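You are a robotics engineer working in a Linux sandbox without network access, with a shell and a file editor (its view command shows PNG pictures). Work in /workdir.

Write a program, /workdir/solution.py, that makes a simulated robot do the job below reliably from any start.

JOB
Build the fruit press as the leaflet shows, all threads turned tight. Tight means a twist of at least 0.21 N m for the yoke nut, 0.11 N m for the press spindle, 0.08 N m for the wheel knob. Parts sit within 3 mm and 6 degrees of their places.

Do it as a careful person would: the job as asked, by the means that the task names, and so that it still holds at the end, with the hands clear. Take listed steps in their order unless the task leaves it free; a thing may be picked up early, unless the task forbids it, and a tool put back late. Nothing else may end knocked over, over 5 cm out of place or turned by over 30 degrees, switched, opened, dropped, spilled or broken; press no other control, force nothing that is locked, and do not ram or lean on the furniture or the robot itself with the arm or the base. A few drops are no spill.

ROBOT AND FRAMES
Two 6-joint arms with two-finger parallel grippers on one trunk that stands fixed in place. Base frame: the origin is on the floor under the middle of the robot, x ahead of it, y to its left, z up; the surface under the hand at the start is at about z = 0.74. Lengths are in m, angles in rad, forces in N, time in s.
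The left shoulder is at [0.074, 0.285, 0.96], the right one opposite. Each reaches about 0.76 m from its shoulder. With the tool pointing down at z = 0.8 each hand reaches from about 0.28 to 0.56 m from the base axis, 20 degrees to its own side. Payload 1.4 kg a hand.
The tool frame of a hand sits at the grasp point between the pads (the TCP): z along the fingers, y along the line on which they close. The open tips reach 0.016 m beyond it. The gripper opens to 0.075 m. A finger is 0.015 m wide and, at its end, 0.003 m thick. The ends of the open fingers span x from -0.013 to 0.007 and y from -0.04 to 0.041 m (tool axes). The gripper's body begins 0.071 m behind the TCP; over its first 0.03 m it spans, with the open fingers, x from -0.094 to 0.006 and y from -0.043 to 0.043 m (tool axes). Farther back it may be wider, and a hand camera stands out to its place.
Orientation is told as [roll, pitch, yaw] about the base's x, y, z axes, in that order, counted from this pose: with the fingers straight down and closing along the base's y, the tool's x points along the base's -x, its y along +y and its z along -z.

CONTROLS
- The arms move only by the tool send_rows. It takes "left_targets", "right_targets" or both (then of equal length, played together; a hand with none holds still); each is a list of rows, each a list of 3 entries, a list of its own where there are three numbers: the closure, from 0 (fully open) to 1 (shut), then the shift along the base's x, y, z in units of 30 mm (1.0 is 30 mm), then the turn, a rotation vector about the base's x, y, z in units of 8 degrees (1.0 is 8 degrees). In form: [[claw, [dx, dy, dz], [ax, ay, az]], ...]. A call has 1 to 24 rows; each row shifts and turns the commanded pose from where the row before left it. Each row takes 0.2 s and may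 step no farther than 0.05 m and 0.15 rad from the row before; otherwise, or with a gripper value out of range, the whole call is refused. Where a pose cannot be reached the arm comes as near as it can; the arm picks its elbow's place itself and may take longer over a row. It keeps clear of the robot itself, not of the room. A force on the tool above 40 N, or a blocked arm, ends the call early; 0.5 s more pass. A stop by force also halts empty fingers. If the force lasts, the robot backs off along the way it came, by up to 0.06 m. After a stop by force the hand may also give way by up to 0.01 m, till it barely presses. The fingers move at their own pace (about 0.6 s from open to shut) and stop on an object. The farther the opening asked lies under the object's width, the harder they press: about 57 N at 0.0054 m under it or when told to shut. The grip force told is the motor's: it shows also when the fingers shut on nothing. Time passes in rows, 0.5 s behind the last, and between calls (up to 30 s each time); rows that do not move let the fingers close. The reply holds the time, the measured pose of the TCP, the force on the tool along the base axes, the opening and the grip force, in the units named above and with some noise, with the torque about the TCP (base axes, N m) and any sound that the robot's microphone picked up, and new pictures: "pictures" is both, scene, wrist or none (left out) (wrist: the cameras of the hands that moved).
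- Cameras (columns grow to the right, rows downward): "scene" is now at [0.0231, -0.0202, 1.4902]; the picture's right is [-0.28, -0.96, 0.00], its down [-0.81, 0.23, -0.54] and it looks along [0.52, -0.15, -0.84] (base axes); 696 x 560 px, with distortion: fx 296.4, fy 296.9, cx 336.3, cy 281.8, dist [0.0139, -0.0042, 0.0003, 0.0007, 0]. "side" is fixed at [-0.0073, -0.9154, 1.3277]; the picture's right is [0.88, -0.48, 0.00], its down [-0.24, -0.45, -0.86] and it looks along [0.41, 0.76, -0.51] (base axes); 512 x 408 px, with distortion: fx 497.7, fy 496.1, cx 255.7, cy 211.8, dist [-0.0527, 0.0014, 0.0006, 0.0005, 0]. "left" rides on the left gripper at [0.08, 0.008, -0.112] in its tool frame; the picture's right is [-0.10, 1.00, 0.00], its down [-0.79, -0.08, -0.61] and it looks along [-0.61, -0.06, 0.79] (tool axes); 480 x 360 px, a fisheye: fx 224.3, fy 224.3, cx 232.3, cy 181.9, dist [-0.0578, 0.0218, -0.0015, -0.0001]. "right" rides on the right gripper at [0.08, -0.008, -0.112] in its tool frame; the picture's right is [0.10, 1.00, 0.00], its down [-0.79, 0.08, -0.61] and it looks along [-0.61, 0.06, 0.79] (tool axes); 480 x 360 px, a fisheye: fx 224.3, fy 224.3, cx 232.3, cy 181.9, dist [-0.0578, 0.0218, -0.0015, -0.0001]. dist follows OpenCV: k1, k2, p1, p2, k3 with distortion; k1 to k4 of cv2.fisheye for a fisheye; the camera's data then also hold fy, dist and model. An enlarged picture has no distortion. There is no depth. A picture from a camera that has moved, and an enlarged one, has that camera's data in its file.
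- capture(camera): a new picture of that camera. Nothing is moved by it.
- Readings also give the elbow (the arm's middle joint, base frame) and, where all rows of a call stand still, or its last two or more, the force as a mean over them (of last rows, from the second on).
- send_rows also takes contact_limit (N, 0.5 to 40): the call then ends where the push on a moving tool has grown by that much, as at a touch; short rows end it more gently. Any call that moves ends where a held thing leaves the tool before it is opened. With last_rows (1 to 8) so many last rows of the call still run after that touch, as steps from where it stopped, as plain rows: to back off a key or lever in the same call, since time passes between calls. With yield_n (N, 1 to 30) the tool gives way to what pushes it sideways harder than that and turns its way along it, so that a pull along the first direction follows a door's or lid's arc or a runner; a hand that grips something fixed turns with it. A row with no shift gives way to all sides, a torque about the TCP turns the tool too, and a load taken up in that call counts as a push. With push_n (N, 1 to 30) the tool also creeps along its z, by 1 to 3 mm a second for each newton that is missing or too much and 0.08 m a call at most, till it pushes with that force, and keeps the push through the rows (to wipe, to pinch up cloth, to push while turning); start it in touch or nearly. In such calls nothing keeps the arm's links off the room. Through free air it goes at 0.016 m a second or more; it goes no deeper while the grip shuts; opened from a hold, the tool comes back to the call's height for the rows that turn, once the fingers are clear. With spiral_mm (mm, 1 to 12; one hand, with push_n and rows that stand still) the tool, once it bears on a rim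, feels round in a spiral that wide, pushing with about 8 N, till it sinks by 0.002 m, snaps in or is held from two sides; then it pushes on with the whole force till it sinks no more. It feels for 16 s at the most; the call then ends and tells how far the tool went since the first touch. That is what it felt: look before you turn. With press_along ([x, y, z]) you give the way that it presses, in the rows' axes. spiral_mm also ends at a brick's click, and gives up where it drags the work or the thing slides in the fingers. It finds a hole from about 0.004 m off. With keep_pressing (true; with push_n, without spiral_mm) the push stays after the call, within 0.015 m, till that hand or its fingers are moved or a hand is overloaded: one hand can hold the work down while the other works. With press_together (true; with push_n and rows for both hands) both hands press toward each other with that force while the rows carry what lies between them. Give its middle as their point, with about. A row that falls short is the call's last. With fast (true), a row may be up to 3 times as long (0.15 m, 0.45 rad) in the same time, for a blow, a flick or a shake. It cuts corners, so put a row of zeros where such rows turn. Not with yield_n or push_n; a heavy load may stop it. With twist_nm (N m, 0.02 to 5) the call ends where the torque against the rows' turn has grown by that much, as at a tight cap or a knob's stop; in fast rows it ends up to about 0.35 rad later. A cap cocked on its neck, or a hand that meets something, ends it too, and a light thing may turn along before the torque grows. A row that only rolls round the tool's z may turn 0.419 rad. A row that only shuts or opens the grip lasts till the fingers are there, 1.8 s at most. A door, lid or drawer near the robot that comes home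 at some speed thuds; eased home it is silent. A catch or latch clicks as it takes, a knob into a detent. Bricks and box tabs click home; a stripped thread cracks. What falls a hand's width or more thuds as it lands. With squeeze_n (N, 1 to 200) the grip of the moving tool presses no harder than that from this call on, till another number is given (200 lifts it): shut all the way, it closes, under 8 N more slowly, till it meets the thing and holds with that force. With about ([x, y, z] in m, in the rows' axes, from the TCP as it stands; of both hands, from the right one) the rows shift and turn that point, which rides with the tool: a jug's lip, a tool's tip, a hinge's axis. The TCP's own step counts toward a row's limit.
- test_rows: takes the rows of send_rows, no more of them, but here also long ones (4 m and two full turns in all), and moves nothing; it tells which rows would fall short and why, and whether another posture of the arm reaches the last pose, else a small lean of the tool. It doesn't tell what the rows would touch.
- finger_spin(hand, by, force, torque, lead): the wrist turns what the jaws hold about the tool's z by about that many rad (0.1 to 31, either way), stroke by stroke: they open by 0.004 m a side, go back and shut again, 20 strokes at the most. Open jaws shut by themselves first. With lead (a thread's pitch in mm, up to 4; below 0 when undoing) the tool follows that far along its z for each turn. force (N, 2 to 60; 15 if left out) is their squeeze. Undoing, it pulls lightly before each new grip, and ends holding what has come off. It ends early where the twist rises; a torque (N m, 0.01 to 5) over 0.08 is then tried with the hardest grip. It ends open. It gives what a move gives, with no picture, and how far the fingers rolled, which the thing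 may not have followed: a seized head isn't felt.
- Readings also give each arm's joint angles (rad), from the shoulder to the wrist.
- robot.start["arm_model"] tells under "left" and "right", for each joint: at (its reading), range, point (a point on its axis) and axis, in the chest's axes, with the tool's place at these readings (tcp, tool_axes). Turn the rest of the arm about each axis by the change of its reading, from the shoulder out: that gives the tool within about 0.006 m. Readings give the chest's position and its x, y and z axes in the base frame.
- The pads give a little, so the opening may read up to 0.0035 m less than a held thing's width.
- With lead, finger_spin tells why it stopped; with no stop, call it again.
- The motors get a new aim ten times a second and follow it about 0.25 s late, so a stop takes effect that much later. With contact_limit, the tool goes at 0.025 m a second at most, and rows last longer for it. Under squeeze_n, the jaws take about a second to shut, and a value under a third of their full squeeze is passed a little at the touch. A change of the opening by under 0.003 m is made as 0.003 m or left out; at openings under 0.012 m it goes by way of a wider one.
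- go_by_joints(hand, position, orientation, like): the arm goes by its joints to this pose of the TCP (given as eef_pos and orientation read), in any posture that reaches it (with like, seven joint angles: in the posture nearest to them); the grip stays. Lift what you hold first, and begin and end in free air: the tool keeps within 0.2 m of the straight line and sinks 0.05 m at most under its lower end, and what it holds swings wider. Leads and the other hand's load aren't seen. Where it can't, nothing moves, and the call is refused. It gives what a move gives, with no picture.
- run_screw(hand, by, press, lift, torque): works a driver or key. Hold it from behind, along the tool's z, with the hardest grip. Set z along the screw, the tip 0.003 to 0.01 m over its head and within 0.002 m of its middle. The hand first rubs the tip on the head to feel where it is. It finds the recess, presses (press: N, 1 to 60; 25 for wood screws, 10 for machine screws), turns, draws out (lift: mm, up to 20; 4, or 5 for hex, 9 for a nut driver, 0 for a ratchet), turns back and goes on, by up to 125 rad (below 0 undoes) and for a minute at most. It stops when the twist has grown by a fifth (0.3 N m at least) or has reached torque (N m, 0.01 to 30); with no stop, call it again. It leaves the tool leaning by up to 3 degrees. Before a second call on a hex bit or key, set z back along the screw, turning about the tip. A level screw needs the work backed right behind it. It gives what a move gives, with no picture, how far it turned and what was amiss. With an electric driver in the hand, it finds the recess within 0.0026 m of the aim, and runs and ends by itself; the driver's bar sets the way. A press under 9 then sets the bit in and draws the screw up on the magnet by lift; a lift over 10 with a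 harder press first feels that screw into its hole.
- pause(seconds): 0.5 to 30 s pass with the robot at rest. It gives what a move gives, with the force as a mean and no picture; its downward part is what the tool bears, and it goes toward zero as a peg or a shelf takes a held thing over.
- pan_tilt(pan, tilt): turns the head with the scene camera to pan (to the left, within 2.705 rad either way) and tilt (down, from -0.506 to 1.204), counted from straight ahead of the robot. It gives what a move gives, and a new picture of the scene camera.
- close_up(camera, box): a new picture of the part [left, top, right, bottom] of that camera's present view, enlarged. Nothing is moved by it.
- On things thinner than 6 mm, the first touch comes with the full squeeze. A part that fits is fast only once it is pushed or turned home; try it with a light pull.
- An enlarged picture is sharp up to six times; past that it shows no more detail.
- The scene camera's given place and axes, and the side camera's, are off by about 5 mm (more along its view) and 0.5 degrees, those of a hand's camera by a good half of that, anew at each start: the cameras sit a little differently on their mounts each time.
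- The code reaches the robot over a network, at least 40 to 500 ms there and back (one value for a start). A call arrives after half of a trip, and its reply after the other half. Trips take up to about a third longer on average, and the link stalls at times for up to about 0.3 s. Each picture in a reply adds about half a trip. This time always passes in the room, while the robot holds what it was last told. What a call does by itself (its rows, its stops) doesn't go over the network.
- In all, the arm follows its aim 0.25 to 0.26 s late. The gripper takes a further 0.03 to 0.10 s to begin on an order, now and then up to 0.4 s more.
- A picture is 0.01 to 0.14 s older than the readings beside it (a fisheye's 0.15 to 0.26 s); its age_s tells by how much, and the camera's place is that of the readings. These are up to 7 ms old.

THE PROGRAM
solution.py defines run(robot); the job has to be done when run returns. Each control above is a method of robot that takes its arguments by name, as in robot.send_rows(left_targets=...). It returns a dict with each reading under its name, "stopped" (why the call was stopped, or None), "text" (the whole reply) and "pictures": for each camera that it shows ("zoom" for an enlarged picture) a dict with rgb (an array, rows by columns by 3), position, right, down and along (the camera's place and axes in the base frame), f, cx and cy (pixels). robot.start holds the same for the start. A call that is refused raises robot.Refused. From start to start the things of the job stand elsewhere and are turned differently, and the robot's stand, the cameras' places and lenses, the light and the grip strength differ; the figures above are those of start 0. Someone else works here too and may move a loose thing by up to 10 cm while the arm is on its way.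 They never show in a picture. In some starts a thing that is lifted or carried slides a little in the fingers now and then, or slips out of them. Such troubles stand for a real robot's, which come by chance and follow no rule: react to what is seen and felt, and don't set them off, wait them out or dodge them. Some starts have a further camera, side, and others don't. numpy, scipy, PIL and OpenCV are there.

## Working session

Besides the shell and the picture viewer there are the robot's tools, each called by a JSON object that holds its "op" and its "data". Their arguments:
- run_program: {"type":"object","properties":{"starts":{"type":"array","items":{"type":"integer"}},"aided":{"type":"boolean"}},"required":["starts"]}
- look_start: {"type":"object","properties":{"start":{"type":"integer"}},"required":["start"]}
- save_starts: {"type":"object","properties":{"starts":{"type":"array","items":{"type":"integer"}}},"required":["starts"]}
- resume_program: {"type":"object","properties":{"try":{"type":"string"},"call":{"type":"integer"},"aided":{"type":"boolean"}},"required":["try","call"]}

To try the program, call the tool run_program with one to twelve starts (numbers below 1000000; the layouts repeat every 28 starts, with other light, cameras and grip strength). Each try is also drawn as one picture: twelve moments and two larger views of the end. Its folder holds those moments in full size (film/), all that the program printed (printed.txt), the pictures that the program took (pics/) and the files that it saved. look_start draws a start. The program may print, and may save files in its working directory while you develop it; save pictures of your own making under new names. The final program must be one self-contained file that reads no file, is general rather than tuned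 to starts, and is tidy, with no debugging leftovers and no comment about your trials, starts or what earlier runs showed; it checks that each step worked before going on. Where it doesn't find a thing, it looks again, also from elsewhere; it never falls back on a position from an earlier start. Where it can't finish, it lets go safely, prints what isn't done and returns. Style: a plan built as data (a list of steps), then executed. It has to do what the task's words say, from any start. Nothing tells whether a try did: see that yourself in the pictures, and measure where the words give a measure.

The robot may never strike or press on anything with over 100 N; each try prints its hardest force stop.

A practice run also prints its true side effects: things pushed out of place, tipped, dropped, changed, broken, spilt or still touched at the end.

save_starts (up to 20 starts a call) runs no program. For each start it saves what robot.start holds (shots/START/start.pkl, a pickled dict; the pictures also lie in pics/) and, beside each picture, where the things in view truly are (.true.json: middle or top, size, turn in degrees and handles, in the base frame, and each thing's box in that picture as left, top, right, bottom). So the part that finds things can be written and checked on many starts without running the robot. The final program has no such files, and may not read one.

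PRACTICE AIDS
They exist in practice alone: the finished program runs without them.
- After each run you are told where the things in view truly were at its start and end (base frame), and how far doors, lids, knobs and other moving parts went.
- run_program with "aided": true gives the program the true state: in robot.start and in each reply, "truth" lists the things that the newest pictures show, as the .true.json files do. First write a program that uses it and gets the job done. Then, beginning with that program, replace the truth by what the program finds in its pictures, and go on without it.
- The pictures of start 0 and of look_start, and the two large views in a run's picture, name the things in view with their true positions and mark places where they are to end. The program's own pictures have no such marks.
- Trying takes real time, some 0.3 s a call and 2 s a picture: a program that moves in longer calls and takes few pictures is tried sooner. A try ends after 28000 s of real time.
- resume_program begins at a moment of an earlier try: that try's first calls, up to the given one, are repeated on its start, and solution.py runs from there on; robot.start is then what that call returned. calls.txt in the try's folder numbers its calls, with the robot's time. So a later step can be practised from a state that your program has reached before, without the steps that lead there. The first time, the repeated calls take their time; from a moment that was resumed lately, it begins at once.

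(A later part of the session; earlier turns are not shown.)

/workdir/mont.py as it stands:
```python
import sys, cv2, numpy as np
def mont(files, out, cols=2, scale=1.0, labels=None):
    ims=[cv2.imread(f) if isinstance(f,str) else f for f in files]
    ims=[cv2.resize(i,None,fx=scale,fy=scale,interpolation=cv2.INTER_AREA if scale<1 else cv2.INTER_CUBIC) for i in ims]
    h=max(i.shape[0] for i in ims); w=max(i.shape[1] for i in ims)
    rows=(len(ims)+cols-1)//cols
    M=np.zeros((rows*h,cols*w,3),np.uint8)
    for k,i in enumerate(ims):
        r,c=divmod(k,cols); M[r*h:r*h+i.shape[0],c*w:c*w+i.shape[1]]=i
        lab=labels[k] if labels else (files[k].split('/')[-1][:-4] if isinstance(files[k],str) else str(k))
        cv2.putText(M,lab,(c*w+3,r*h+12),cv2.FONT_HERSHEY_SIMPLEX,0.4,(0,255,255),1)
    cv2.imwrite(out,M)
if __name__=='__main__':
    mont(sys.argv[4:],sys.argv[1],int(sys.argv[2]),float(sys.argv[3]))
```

View /workdir/v/a.png

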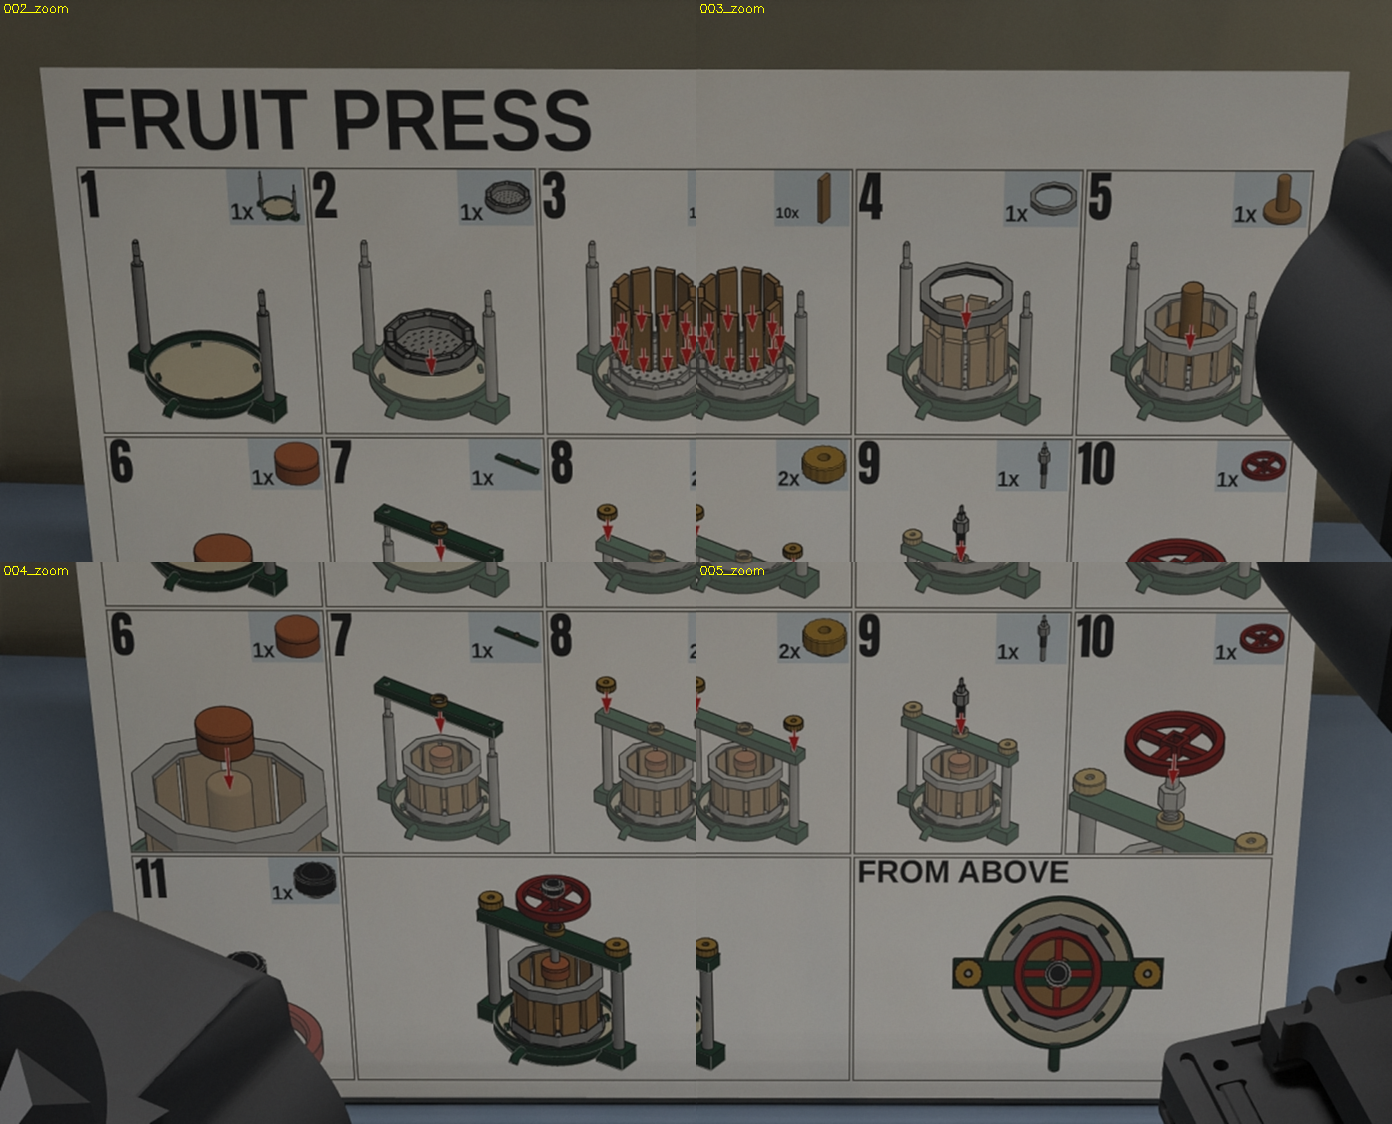

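```bash
cd /workdir; python3 - <<'E'
import cv2, mont, pickle, json, numpy as np
ims=[];lab=[]
for s in range(20):
    i=cv2.imread(f'shots/{s}/pics/000_scene.png'); ims.append(i[90:390,130:600]); lab.append(str(s))
mont.mont(ims[:12],'v/a.png',3,1.0,lab[:12])
mont.mont(ims[12:],'v/b.png',3,1.0,lab[12:])
import glob,os
for s in range(20):
    T={}
    st=[]
    for f in glob.glob(f'shots/{s}/pics/*.true.json'):
        for t in json.load(open(f))['things']:
            if t['name']=='beech stave': 
                if t['centre'] not in [q['centre'] for q in st]: st.append(t)
            else: T[t['name']]=t
    d=pickle.load(open(f'shots/{s}/start.pkl','rb'))
    print(s, len(st), 'staves',np.mean([q['centre'] for q in st],0).round(3), st[0]['yaw'] , st[0]['size'], 'head',d['head pan, tilt'], 'chest',d['chest position'], list(d['pictures']))
    for k,t in T.items(): print('    ',k,t['centre'],t['yaw'],t['size'] if s<2 else '')
E
```

```text
0 10 staves [ 0.315 -0.406  0.786] -19.0 [0.008, 0.024, 0.076] head [-0.284, 0.995] chest [-0.0, 0.0, 0.9601] ['scene', 'right', 'left', 'side']
     press base [0.521, -0.126, 0.826] -106.0 [0.22, 0.185, 0.172]
     sieve base [0.468, 0.095, 0.749] 91.0 [0.121, 0.121, 0.018]
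     top hoop [0.692, 0.064, 0.747] -122.0 [0.117, 0.123, 0.015]
     press block [0.55, -0.335, 0.782] -47.0 [0.081, 0.081, 0.084]
     thrust cap [0.349, -0.192, 0.748] -121.0 [0.035, 0.035, 0.017]
     press yoke [0.438, -0.398, 0.752] -99.0 [0.214, 0.026, 0.024]
1 10 staves [ 0.205 -0.51   0.786] -20.0 [0.008, 0.024, 0.076] head [-0.41, 1.012] chest [0.0001, -0.0, 0.9599] ['scene', 'right', 'left', 'side']
     press base [0.449, -0.215, 0.826] -100.0 [0.22, 0.185, 0.172]
     sieve base [0.427, 0.054, 0.749] -83.0 [0.121, 0.121, 0.018]
     top hoop [0.675, 0.004, 0.747] -78.0 [0.117, 0.123, 0.015]
     press block [0.503, -0.428, 0.782] 110.0 [0.081, 0.081, 0.084]
     thrust cap [0.21, -0.287, 0.748] -113.0 [0.035, 0.035, 0.017]
     press yoke [0.316, -0.471, 0.752] -93.0 [0.214, 0.026, 0.024]
2 10 staves [ 0.215 -0.438  0.786] -19.0 [0.008, 0.024, 0.076] head [-0.457, 1.025] chest [0.0001, 0.0001, 0.96] ['scene', 'right', 'left', 'side']
     press base [0.446, -0.197, 0.826] -91.0 
     sieve base [0.41, 0.061, 0.749] -99.0 
     top hoop [0.598, 0.056, 0.747] 101.0 
     press block [0.489, -0.438, 0.782] -177.0 
     thrust cap [0.255, -0.255, 0.748] -90.0 
     press yoke [0.321, -0.468, 0.752] -97.0 
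3 10 staves [ 0.318 -0.349  0.786] -17.0 [0.008, 0.024, 0.076] head [-0.182, 0.902] chest [0.0001, 0.0003, 0.96] ['scene', 'right', 'left', 'side']
     press base [0.52, -0.077, 0.826] -108.0 
     sieve base [0.502, 0.156, 0.749] -109.0 
     top hoop [0.753, 0.199, 0.747] -138.0 
     press block [0.579, -0.389, 0.782] 125.0 
     thrust cap [0.341, -0.133, 0.748] -67.0 
     press yoke [0.425, -0.323, 0.752] -106.0 
4 10 staves [ 0.316 -0.338  0.786] -19.0 [0.008, 0.024, 0.076] head [-0.188, 0.969] chest [0.0, -0.0002, 0.96] ['scene', 'right', 'left', 'side']
     press base [0.532, -0.061, 0.826] -89.0 
     sieve base [0.529, 0.166, 0.749] -152.0 
     top hoop [0.716, 0.146, 0.747] 106.0 
     press block [0.601, -0.389, 0.782] 121.0 
     thrust cap [0.561, -0.485, 0.748] -174.0 
     press yoke [0.416, -0.298, 0.752] -96.0 
5 10 staves [ 0.208 -0.527  0.786] -17.0 [0.008, 0.024, 0.076] head [-0.539, 1.016] chest [-0.0001, 0.0001, 0.96] ['scene', 'right', 'left', 'side']
     press base [0.42, -0.23, 0.826] -109.0 
     sieve base [0.43, 0.038, 0.749] -111.0 
     top hoop [0.555, -0.082, 0.747] -118.0 
     press block [0.437, -0.461, 0.782] -91.0 
     thrust cap [0.224, -0.26, 0.748] 135.0 
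     press yoke [0.32, -0.497, 0.752] -100.0 
6 10 staves [ 0.273 -0.494  0.786] -22.0 [0.008, 0.024, 0.076] head [-0.421, 1.005] chest [-0.0, -0.0001, 0.9599] ['scene', 'right', 'left', 'side']
     press base [0.475, -0.191, 0.826] -98.0 
     sieve base [0.433, 0.027, 0.749] -116.0 
     top hoop [0.641, 0.04, 0.747] -171.0 
     press block [0.539, -0.394, 0.782] -25.0 
     thrust cap [0.316, -0.231, 0.748] -40.0 
     press yoke [0.373, -0.422, 0.752] -109.0 
7 10 staves [ 0.321 -0.36   0.786] -19.0 [0.008, 0.024, 0.076] head [-0.312, 0.869] chest [-0.0001, 0.0001, 0.96] ['scene', 'right', 'left', 'side']
     press base [0.524, -0.081, 0.826] -98.0 
     sieve base [0.509, 0.2, 0.749] -124.0 
     top hoop [0.715, 0.176, 0.747] -75.0 
     press block [0.595, -0.315, 0.782] -37.0 
     thrust cap [0.385, 0.098, 0.748] -94.0 
     press yoke [0.423, -0.322, 0.752] -109.0 
8 10 staves [ 0.241 -0.477  0.786] -5.0 [0.008, 0.024, 0.076] head [-0.351, 1.028] chest [0.0002, -0.0001, 0.96] ['scene', 'right', 'left', 'side']
     press base [0.424, -0.176, 0.826] -109.0 
     sieve base [0.431, 0.044, 0.749] -84.0 
     top hoop [0.652, 0.088, 0.747] 23.0 
     press block [0.485, -0.387, 0.782] -166.0 
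     thrust cap [0.248, -0.302, 0.748] -92.0 
     press yoke [0.322, -0.434, 0.752] -104.0 
9 10 staves [ 0.215 -0.438  0.786] -19.0 [0.008, 0.024, 0.076] head [-0.344, 1.023] chest [0.0001, 0.0001, 0.96] ['scene', 'right', 'left', 'side']
     press base [0.42, -0.18, 0.826] -109.0 
     sieve base [0.402, 0.053, 0.749] -109.0 
     top hoop [0.569, 0.062, 0.747] 18.0 
     press block [0.464, -0.404, 0.782] 91.0 
     thrust cap [0.252, -0.257, 0.748] -97.0 
     press yoke [0.328, -0.458, 0.752] -105.0 
10 10 staves [ 0.266 -0.338  0.786] -19.0 [0.008, 0.024, 0.076] head [-0.241, 1.016] chest [0.0001, -0.0001, 0.96] ['scene', 'right', 'left', 'side']
     press base [0.47, -0.081, 0.826] -109.0 
     sieve base [0.463, 0.154, 0.749] -89.0 
     top hoop [0.669, 0.159, 0.747] -27.0 
     press block [0.546, -0.395, 0.782] 69.0 
     thrust cap [0.263, -0.146, 0.748] 118.0 
     press yoke [0.386, -0.358, 0.752] -100.0 
11 10 staves [ 0.378 -0.452  0.786] -4.0 [0.008, 0.024, 0.076] head [-0.316, 0.974] chest [0.0002, -0.0001, 0.9597] ['scene', 'right', 'left', 'side']
     press base [0.603, -0.13, 0.826] -92.0 
     sieve base [0.567, 0.084, 0.749] -103.0 
     top hoop [0.714, 0.063, 0.747] -109.0 
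     press block [0.655, -0.385, 0.782] 81.0 
     thrust cap [0.431, -0.209, 0.748] -122.0 
     press yoke [0.472, -0.423, 0.752] -107.0 
12 10 staves [ 0.533 -0.206  0.786] 36.0 [0.008, 0.024, 0.076] head [0.239, 1.117] chest [0.0002, 0.0, 0.96] ['scene', 'right', 'left', 'side']
     press base [0.466, 0.152, 0.826] -51.0 
     sieve base [0.261, 0.312, 0.749] -73.0 
     top hoop [0.417, 0.341, 0.747] -64.0 
     press block [0.658, 0.036, 0.782] -59.0 
     thrust cap [0.4, -0.025, 0.748] -52.0 
     press yoke [0.576, -0.141, 0.752] -53.0 
13 10 staves [ 0.353 -0.376  0.786] -19.0 [0.008, 0.024, 0.076] head [-0.192, 0.974] chest [-0.0, 0.0001, 0.96] ['scene', 'right', 'left', 'side']
     press base [0.57, -0.081, 0.826] -109.0 
     sieve base [0.518, 0.142, 0.749] 167.0 
     top hoop [0.721, 0.105, 0.747] -112.0 
     press block [0.658, -0.298, 0.782] 24.0 
     thrust cap [0.405, -0.169, 0.748] -102.0 
     press yoke [0.479, -0.345, 0.752] -99.0 
14 10 staves [ 0.279 -0.485  0.786] -2.0 [0.008, 0.024, 0.076] head [-0.363, 0.904] chest [-0.0, 0.0, 0.9601] ['scene', 'right', 'left', 'side']
     press base [0.47, -0.181, 0.826] -109.0 
     sieve base [0.496, 0.077, 0.749] -108.0 
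     top hoop [0.617, -0.026, 0.747] -121.0 
     press block [0.544, -0.39, 0.782] -5.0 
     thrust cap [0.255, -0.302, 0.748] 174.0 
     press yoke [0.375, -0.47, 0.752] -95.0 
15 10 staves [ 0.266 -0.338  0.786] -19.0 [0.008, 0.024, 0.076] head [-0.232, 1.012] chest [-0.0, -0.0001, 0.9599] ['scene', 'right', 'left', 'side']
     press base [0.47, -0.081, 0.826] -109.0 
     sieve base [0.421, 0.15, 0.749] 99.0 
     top hoop [0.597, 0.102, 0.747] -120.0 
     press block [0.539, -0.285, 0.782] 14.0 
     thrust cap [0.305, -0.134, 0.748] 171.0 
     press yoke [0.384, -0.343, 0.752] -96.0 
16 10 staves [ 0.354 -0.424  0.786] -25.0 [0.008, 0.024, 0.076] head [-0.202, 0.866] chest [-0.0001, -0.0001, 0.96] ['scene', 'right', 'left', 'side']
     press base [0.586, -0.108, 0.826] -108.0 
     sieve base [0.563, 0.124, 0.749] -20.0 
     top hoop [0.758, 0.175, 0.747] 96.0 
     press block [0.657, -0.411, 0.782] -163.0 
     thrust cap [0.37, -0.224, 0.748] -138.0 
     press yoke [0.473, -0.372, 0.752] -109.0 
17 10 staves [ 0.265 -0.45   0.786] -13.0 [0.008, 0.024, 0.076] head [-0.314, 1.004] chest [0.0001, -0.0, 0.9601] ['scene', 'right', 'left', 'side']
     press base [0.477, -0.128, 0.826] -110.0 
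     sieve base [0.476, 0.115, 0.749] -114.0 
     top hoop [0.586, 0.046, 0.747] -109.0 
     press block [0.562, -0.359, 0.782] 116.0 
     thrust cap [0.243, -0.22, 0.748] 34.0 
     press yoke [0.374, -0.408, 0.752] -106.0 
18 10 staves [ 0.271 -0.452  0.786] -15.0 [0.008, 0.024, 0.076] head [-0.333, 0.991] chest [-0.0002, 0.0001, 0.9599] ['scene', 'right', 'left', 'side']
     press base [0.469, -0.177, 0.826] -104.0 
     sieve base [0.48, 0.072, 0.749] -86.0 
     top hoop [0.586, -0.004, 0.747] -109.0 
     press block [0.56, -0.442, 0.782] 34.0 
     thrust cap [0.301, -0.244, 0.748] -103.0 
     press yoke [0.365, -0.471, 0.752] -99.0 
19 10 staves [ 0.265 -0.438  0.786] -19.0 [0.008, 0.024, 0.076] head [-0.321, 0.979] chest [-0.0, -0.0, 0.9601] ['scene', 'right', 'left', 'side']
     press base [0.483, -0.181, 0.826] -101.0 
     sieve base [0.452, 0.065, 0.749] -135.0 
     top hoop [0.685, 0.034, 0.747] -171.0 
     press block [0.467, -0.405, 0.782] 9.0 
     thrust cap [0.308, -0.25, 0.748] -42.0 
     press yoke [0.353, -0.443, 0.752] -96.0 
```

View /workdir/v/a.png

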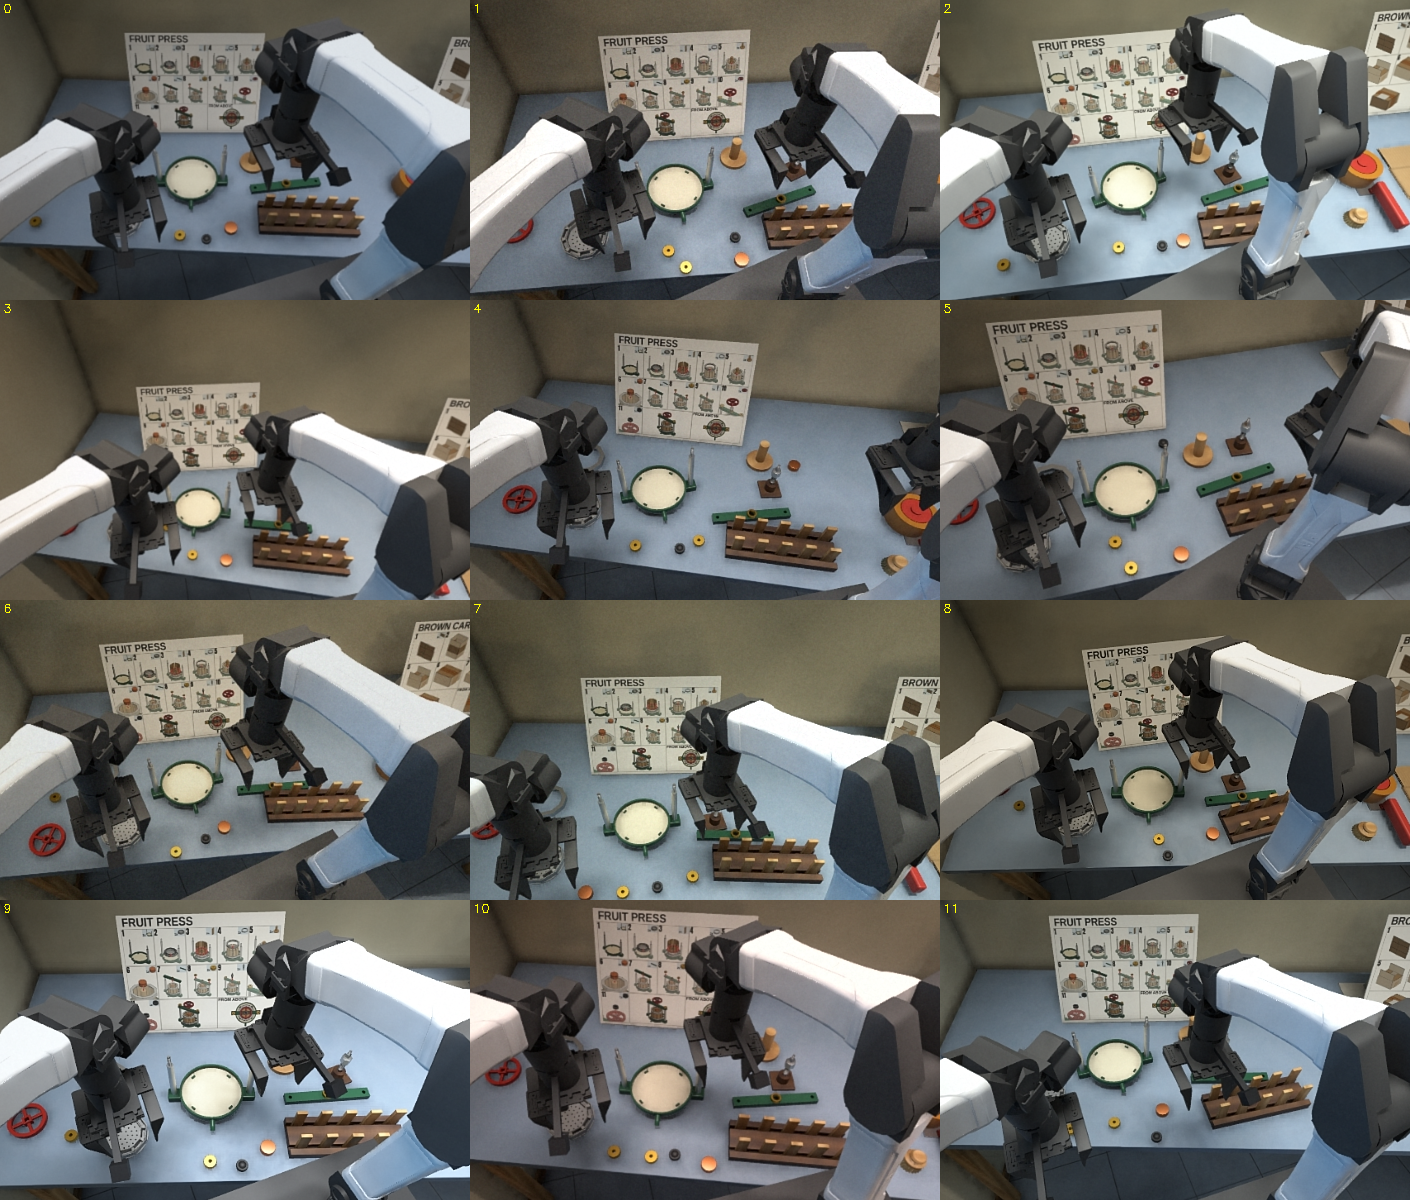

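```bash
cd /workdir; python3 - <<'E'
import pickle, numpy as np
from scipy.spatial.transform import Rotation as Ro
np.set_printoptions(precision=4,suppress=True,linewidth=150)
for s in (0,1,12):
    d=pickle.load(open(f'shots/{s}/start.pkl','rb'))
    for h in('left','right'):
        m=d['arm_model'][h]
        at=np.array(m['at']); P=np.array(m['point']); A=np.array(m['axis']); tcp=np.array(m['tcp']); R=np.array(m['tool_axes']).T
        q=np.array([0,0,0,np.pi/2,np.pi/2,np.pi/2,0])
        Rc=np.eye(3); tc=np.zeros(3); Ps=[];As=[]
        for i in range(7):
            Ps.append(Rc@P[i]+tc); As.append(Rc@A[i])
            if i==2: continue
            Ri=Ro.from_rotvec(A[i]/np.linalg.norm(A[i])*(q[i]-at[i])).as_matrix()
            tc=tc+Rc@(P[i]-Ri@P[i]); Rc=Rc@Ri
        print(s,h); print(np.c_[Ps,As]); print(Rc@tcp+tc, (Rc@R).ravel())
    print({k:{a:b for a,b in v.items() if a!='rgb'} for k,v in d['pictures'].items()})
E
cat > solution.py <<'E'
import numpy as np, os, time
def run(robot):
    print(os.getcwd(), os.path.exists('/workdir/mont.py'))
    def show(r,h='right'): print(r['time'],r['stopped'],r[h+'_eef_pos'],r[h+'_orientation'],r[h+'_force'],r[h+'_moment'],r[h+'_width'],r[h+'_joint angles'])
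    show(robot.start)
    z=[0,[0,0,0],[0,0,0]]
    t=time.time()
    r=robot.send_rows(right_targets=[z]); show(r); print(r['text'], list(r))
    r=robot.send_rows(right_targets=[[0,[1,0,0],[0,0,0]]]*3); show(r)
    r=robot.send_rows(right_targets=[z]); show(r)
    r=robot.send_rows(right_targets=[z]); show(r)
    for k in range(8):
        r=robot.send_rows(right_targets=[[0,[0,1/30,0],[0,0,0]]]); show(r)
    for k in range(8):
        r=robot.send_rows(right_targets=[[0,[0,-1/30,0],[0,0,0]]]); show(r)
    for k in range(8):
        r=robot.send_rows(right_targets=[[0,[0,0,-1/30],[0,0,0]]]); show(r)
    for k in range(8):
        r=robot.send_rows(right_targets=[[0,[0,0,1/30],[0,0,0]]]); show(r)
    for k in range(8):
        r=robot.send_rows(right_targets=[[0,[-1/30,0,0],[0,0,0]]]); show(r)
    print(time.time()-t)
    r=robot.test_rows(right_targets=[[0,[8,0,0],[0,0,0]]]); print(r)
    r=robot.send_rows(right_targets=[[0,[-1,-1.2,0],[0,0,-0.6]]]*8,left_targets=[[0,[-0.4,1.5,0.2],[0,0,0.6]]]*8,pictures='both'); show(r); show(r,'left')
    print(time.time()-t)
    for b in ([270,225,386,318],[360,215,476,308],[380,260,496,353],[280,280,396,373],[190,260,306,353],[190,200,306,293],[130,230,246,323]):
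        r=robot.close_up(camera='scene',box=b)
    print(time.time()-t, r['text'], list(r))
E
```

```text
0 left
[[ 0.06    0.3    -0.0409  0.      0.     -1.    ]
 [ 0.08    0.3     0.     -0.      1.      0.    ]
 [ 0.08    0.3     0.      0.      0.      0.    ]
 [ 0.08    0.3     0.264  -0.      1.      0.    ]
 [ 0.325   0.3     0.3239 -0.      1.      0.    ]
 [ 0.3645  0.3     0.25    1.      0.     -0.0001]
 [ 0.325   0.3     0.2146  0.      0.0001  1.0001]]
[0.2809 0.3    0.0836] [-1.     -0.0002 -0.     -0.0001  1.     -0.0001  0.0001 -0.0001 -1.0001]
0 right
[[ 0.06   -0.3    -0.0409  0.      0.      1.    ]
 [ 0.08   -0.3    -0.      0.      1.      0.    ]
 [ 0.08   -0.3    -0.      0.      0.      0.    ]
 [ 0.08   -0.3     0.264   0.      1.      0.    ]
 [ 0.325  -0.3     0.324   0.      1.      0.    ]
 [ 0.3645 -0.3     0.25   -1.0001  0.      0.0001]
 [ 0.325  -0.3     0.2147 -0.0001 -0.     -1.    ]]
[ 0.281  -0.3     0.0837] [-1.      0.     -0.0001  0.0001  1.     -0.      0.0001 -0.     -1.    ]
{'scene': {'position': array([ 0.0231, -0.0202,  1.4902]), 'right': array([-0.2802, -0.9599,  0.    ]), 'down': array([-0.8051,  0.235 , -0.5445]), 'along': array([ 0.5227, -0.1526, -0.8387]), 'f': 296.4, 'cx': 336.3, 'cy': 281.8, 'fy': 296.9, 'dist': array([ 0.0139, -0.0042,  0.0003,  0.0007,  0.    ]), 'model': 'radial', 'age_s': 0.031}, 'right': {'position': array([ 0.211 , -0.2732,  1.1407]), 'right': array([-0.0984,  0.9951,  0.0076]), 'down': array([0.7849, 0.073 , 0.6152]), 'along': array([ 0.6116,  0.0665, -0.7883]), 'f': 224.3, 'cx': 232.3, 'cy': 181.9, 'fy': 224.3, 'dist': array([-0.0578,  0.0218, -0.0015, -0.0001]), 'model': 'fisheye', 'age_s': 0.231}, 'left': {'position': array([0.1914, 0.0364, 1.0813]), 'right': array([ 0.1018,  0.9948, -0.0019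]), 'down': array([ 0.7814, -0.0788,  0.619 ]), 'along': array([ 0.6157, -0.0645, -0.7853]), 'f': 224.3, 'cx': 232.3, 'cy': 181.9, 'fy': 224.3, 'dist': array([-0.0578,  0.0218, -0.0015, -0.0001]), 'model': 'fisheye', 'age_s': 0.257}, 'side': {'position': array([-0.0073, -0.9154,  1.3277]), 'right': array([ 0.879 , -0.4768,  0.    ]), 'down': array([-0.2425, -0.4471, -0.861 ]), 'along': array([ 0.4105,  0.7569, -0.5086]), 'f': 497.7, 'cx': 255.7, 'cy': 211.8, 'fy': 496.1, 'dist': array([-0.0527,  0.0014,  0.0006,  0.0005,  0.    ]), 'model': 'radial', 'age_s': 0.039}}
1 left
[[ 0.06    0.3    -0.0409  0.      0.     -1.    ]
 [ 0.08    0.2999  0.      0.      0.9999  0.    ]
 [ 0.08    0.2999  0.      0.      0.      0.    ]
 [ 0.08    0.3     0.264   0.      0.9999  0.    ]
 [ 0.325   0.3     0.324   0.      0.9999  0.    ]
 [ 0.3645  0.3     0.25    1.     -0.      0.    ]
 [ 0.325   0.2999  0.2147 -0.0001 -0.0001  1.    ]]
[0.281  0.3    0.0837] [-1.     -0.0001  0.0001 -0.0001  1.      0.0001 -0.      0.0001 -1.    ]
1 right
[[ 0.06   -0.3    -0.0409  0.      0.      1.    ]
 [ 0.08   -0.3     0.      0.      1.      0.    ]
 [ 0.08   -0.3     0.      0.      0.      0.    ]
 [ 0.0801 -0.2999  0.264   0.      1.      0.    ]
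 [ 0.3251 -0.3     0.324   0.      1.      0.    ]
 [ 0.3646 -0.3     0.25   -1.      0.     -0.0001]
 [ 0.3251 -0.3     0.2147  0.0001  0.0001 -1.    ]]
[ 0.281  -0.2999  0.0837] [-1.     -0.      0.0001 -0.      1.      0.0001 -0.0001  0.0001 -1.    ]
{'scene': {'position': array([ 0.0189, -0.0282,  1.4889]), 'right': array([-0.3988, -0.917 ,  0.    ]), 'down': array([-0.7778,  0.3383, -0.5297]), 'along': array([ 0.4857, -0.2112, -0.8482]), 'f': 308.5, 'cx': 336.3, 'cy': 281.8, 'fy': 309.0, 'dist': array([ 0.0139, -0.0042,  0.0003,  0.0007,  0.    ]), 'model': 'radial', 'age_s': 0.03}, 'right': {'position': array([ 0.1846, -0.4061,  1.0786]), 'right': array([-0.1017,  0.9948,  0.0073]), 'down': array([0.7858, 0.0758, 0.6139]), 'along': array([ 0.6102,  0.0682, -0.7894]), 'f': 224.3, 'cx': 232.3, 'cy': 181.9, 'fy': 224.3, 'dist': array([-0.0578,  0.0218, -0.0015, -0.0001]), 'model': 'fisheye', 'age_s': 0.184}, 'left': {'position': array([ 0.1895, -0.0285,  1.0835]), 'right': array([ 0.1022,  0.9947, -0.0132]), 'down': array([ 0.7865, -0.0727,  0.6134]), 'along': array([ 0.6091, -0.0731, -0.7897]), 'f': 224.3, 'cx': 232.3, 'cy': 181.9, 'fy': 224.3, 'dist': array([-0.0578,  0.0218, -0.0015, -0.0001]), 'model': 'fisheye', 'age_s': 0.235}, 'side': {'position': array([-0.191 , -0.8998,  1.3254]), 'right': array([ 0.7785, -0.6277,  0.    ]), 'down': array([-0.3535, -0.4384, -0.8263]), 'along': array([ 0.5187,  0.6433, -0.5632]), 'f': 511.4, 'cx': 255.7, 'cy': 211.8, 'fy': 509.8, 'dist': array([-0.0527,  0.0014,  0.0006,  0.0005,  0.    ]), 'model': 'radial', 'age_s': 0.056}}
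12 left
[[ 0.06    0.3    -0.0409  0.      0.     -1.    ]
 [ 0.08    0.2999 -0.      0.0001  1.      0.    ]
 [ 0.08    0.2999 -0.      0.      0.      0.    ]
 [ 0.08    0.3     0.264   0.0001  1.     -0.    ]
 [ 0.325   0.3     0.324   0.0001  1.     -0.    ]
 [ 0.3645  0.3     0.25    1.     -0.0001 -0.0002]
 [ 0.325   0.3     0.2147  0.0001  0.0001  1.    ]]
[0.281  0.3    0.0837] [-1.      0.0001 -0.0001  0.0001  1.     -0.0001  0.0001 -0.0001 -1.    ]
12 right
[[ 0.06   -0.3    -0.0409  0.      0.      1.    ]
 [ 0.08   -0.2999  0.     -0.      1.      0.    ]
 [ 0.08   -0.2999  0.      0.      0.      0.    ]
 [ 0.08   -0.2999  0.264  -0.      1.      0.    ]
 [ 0.325  -0.2999  0.3239 -0.      1.     -0.    ]
 [ 0.3645 -0.3     0.25   -1.     -0.      0.    ]
 [ 0.325  -0.3     0.2146 -0.     -0.     -1.    ]]
[ 0.281  -0.3     0.0836] [-1.     -0.0001 -0.     -0.0001  1.     -0.      0.      0.     -1.    ]
{'scene': {'position': array([0.0156, 0.015 , 1.4819]), 'right': array([ 0.2369, -0.9715,  0.    ]), 'down': array([-0.8734, -0.213 , -0.438 ]), 'along': array([ 0.4255,  0.1038, -0.899 ]), 'f': 311.3, 'cx': 336.3, 'cy': 281.8, 'fy': 311.8, 'dist': array([ 0.0139, -0.0042,  0.0003,  0.0007,  0.    ]), 'model': 'radial', 'age_s': 0.112}, 'right': {'position': array([ 0.2154, -0.4147,  1.104 ]), 'right': array([-0.0957,  0.9954, -0.0004]), 'down': array([0.7907, 0.0763, 0.6075]), 'along': array([ 0.6047,  0.0577, -0.7943]), 'f': 224.3, 'cx': 232.3, 'cy': 181.9, 'fy': 224.3, 'dist': array([-0.0578,  0.0218, -0.0015, -0.0001]), 'model': 'fisheye', 'age_s': 0.185}, 'left': {'position': array([0.2172, 0.2664, 1.1053]), 'right': array([ 0.1001,  0.995 , -0.0027]), 'down': array([ 0.7889, -0.0777,  0.6095]), 'along': array([ 0.6062, -0.0631, -0.7928]), 'f': 224.3, 'cx':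 232.3, 'cy': 181.9, 'fy': 224.3, 'dist': array([-0.0578,  0.0218, -0.0015, -0.0001]), 'model': 'fisheye', 'age_s': 0.195}, 'side': {'position': array([ 0.6639, -0.7987,  1.3229]), 'right': array([0.95  , 0.3123, 0.    ]), 'down': array([ 0.1538, -0.4679, -0.8703]), 'along': array([-0.2718,  0.8268, -0.4925]), 'f': 475.1, 'cx': 255.7, 'cy': 211.8, 'fy': 473.6, 'dist': array([-0.0527,  0.0014,  0.0006,  0.0005,  0.    ]), 'model': 'radial', 'age_s': 0.095}}
```

{"op": "run_program", "data": {"starts": [0]}}

```text
start 0: the program ran to its end; ended at 54 s after 53 calls; force stops 0; side effects: none; picture: runs/003_start0/film.png
truly, at the start (base frame, m): press base middle [0.521, -0.126, 0.826], turned -106.0 degrees; sieve base middle [0.468, 0.095, 0.749], turned 91.0 degrees; beech stave middle [0.324, -0.293, 0.786], turned -19.0 degrees; beech stave middle [0.306, -0.345, 0.786], turned -19.0 degrees; beech stave middle [0.289, -0.397, 0.786], turned -19.0 degrees; beech stave middle [0.271, -0.449, 0.786], turned -19.0 degrees; beech stave middle [0.254, -0.501, 0.786], turned -19.0 degrees; beech stave middle [0.377, -0.311, 0.786], turned -19.0 degrees; beech stave middle [0.359, -0.363, 0.786], turned -19.0 degrees; beech stave middle [0.342, -0.415, 0.786], turned -19.0 degrees; beech stave middle [0.324, -0.467, 0.786], turned -19.0 degrees; beech stave middle [0.307, -0.519, 0.786], turned -19.0 degrees; top hoop middle [0.692, 0.064, 0.747], turned -122.0 degrees; press block middle [0.55, -0.335, 0.782], turned -47.0 degrees; thrust cap middle [0.349, -0.192, 0.748], turned -121.0 degrees; press yoke middle [0.438, -0.398, 0.752], turned -99.0 degrees
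truly, at the end (base frame, m): press base middle [0.521, -0.126, 0.826], turned -106.0 degrees; sieve base middle [0.468, 0.095, 0.749], turned 91.0 degrees; beech stave middle [0.324, -0.293, 0.786], turned -19.0 degrees; beech stave middle [0.306, -0.345, 0.786], turned -19.0 degrees; beech stave middle [0.289, -0.397, 0.786], turned -19.0 degrees; beech stave middle [0.271, -0.449, 0.786], turned -19.0 degrees; beech stave middle [0.254, -0.501, 0.786], turned -19.0 degrees; beech stave middle [0.377, -0.311, 0.786], turned -19.0 degrees; beech stave middle [0.359, -0.363, 0.786], turned -19.0 degrees; beech stave middle [0.342, -0.415, 0.786], turned -19.0 degrees; beech stave middle [0.324, -0.467, 0.786], turned -19.0 degrees; beech stave middle [0.307, -0.519, 0.786], turned -19.0 degrees; top hoop middle [0.692, 0.064, 0.747], turned -122.0 degrees; press block middle [0.55, -0.335, 0.782], turned -47.0 degrees; thrust cap middle [0.349, -0.192, 0.748], turned -121.0 degrees; press yoke middle [0.438, -0.398, 0.752], turned -99.0 degrees
648, 1.025] [0.007, -0.007, -0.002] [-1.9, 0.1, -1.4] [0.01, -0.03, -0.03] 0.075 [0.101, 0.26, 0.0, 1.351, 1.524, 1.566, 0.103]
38.2 None [0.3512, -0.2648, 1.0256] [0.007, -0.009, -0.002] [-1.8, -0.1, -1.2] [0.02, -0.02, -0.04] 0.075 [0.101, 0.26, 0.0, 1.347, 1.525, 1.566, 0.103]
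39.3 None [0.3508, -0.2648, 1.0257] [0.007, -0.007, -0.002] [-0.3, 0.7, -0.4] [-0.03, -0.01, -0.01] 0.075 [0.101, 0.26, 0.0, 1.347, 1.527, 1.566, 0.103]
40.4 None [0.3508, -0.2648, 1.0258] [0.007, -0.007, -0.002] [-0.6, 0.1, -0.9] [-0.03, 0.0, -0.03] 0.075 [0.101, 0.26, 0.0, 1.347, 1.527, 1.566, 0.103]
41.4 None [0.3508, -0.2647, 1.0258] [0.007, -0.007, -0.002] [0.6, -0.2, -0.1] [-0.01, 0.0, 0.02] 0.075 [0.101, 0.258, 0.0, 1.347, 1.527, 1.566, 0.103]
42.6 None [0.3508, -0.2648, 1.0259] [0.007, -0.007, -0.002] [1.7, 0.4, 0.4] [0.0, 0.0, -0.04] 0.075 [0.101, 0.258, 0.0, 1.347, 1.527, 1.566, 0.103]
43.6 None [0.3503, -0.2646, 1.0263] [0.007, -0.007, -0.002] [1.6, 1.2, 0.6] [-0.02, -0.02, 0.0] 0.075 [0.101, 0.257, 0.0, 1.349, 1.527, 1.566, 0.103]
44.7 None [0.349, -0.2646, 1.026] [0.007, -0.007, -0.002] [2.3, 0.3, 1.6] [-0.03, -0.06, -0.01] 0.075 [0.101, 0.253, 0.0, 1.354, 1.527, 1.566, 0.103]
45.7 None [0.3468, -0.2649, 1.0259] [0.007, -0.004, -0.002] [2.1, -0.8, 0.7] [0.0, -0.01, -0.01] 0.075 [0.103, 0.246, 0.0, 1.363, 1.527, 1.566, 0.103]
46.7 None [0.3466, -0.2649, 1.0259] [0.007, -0.004, -0.002] [2.4, 0.2, 0.9] [-0.01, 0.0, 0.0] 0.075 [0.103, 0.246, 0.0, 1.363, 1.527, 1.566, 0.103]
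78.44685649871826
{'stopped': None, 'text': 'right hand would fall short: row 1 (row 1: joint 4 at its end (1 is at the shoulder); short by 0.225 m and 0.0 rad; no clear posture reaches the last pose from here; it does with the tool turned by [0.0, -0.524, 0.0] rad about the base axes)', 'right hand would fall short': 'row 1 (row 1: joint 4 at its end (1 is at the shoulder); short by 0.225 m and 0.0 rad; no clear posture reaches the last pose from here; it does with the tool turned by [0.0, -0.524, 0.0] rad about the base axes)', 'pictures': {}}
49.5 None [0.1039, -0.5509, 1.0262] [0.005, -0.007, -0.672] [-1.1, 2.8, -1.9] [-0.03, 0.02, -0.05] 0.075 [-1.3, 0.077, 0.0, 1.56, 1.503, 1.562, -0.628]
49.5 None [0.1759, 0.3868, 1.0178] [0.0, -0.018, 0.662] [-2.2, -1.0, -2.2] [0.01, -0.03, 0.03] 0.075 [-0.648, -0.319, 0.0, 1.939, 1.506, 1.571, 0.014]
87.9250340461731
103.7739086151123 6.04 times; it has an f, cx and cy of its own ['stopped', 'text', '6.04 times; it has an f, cx and cy of its own', 'pictures']
```

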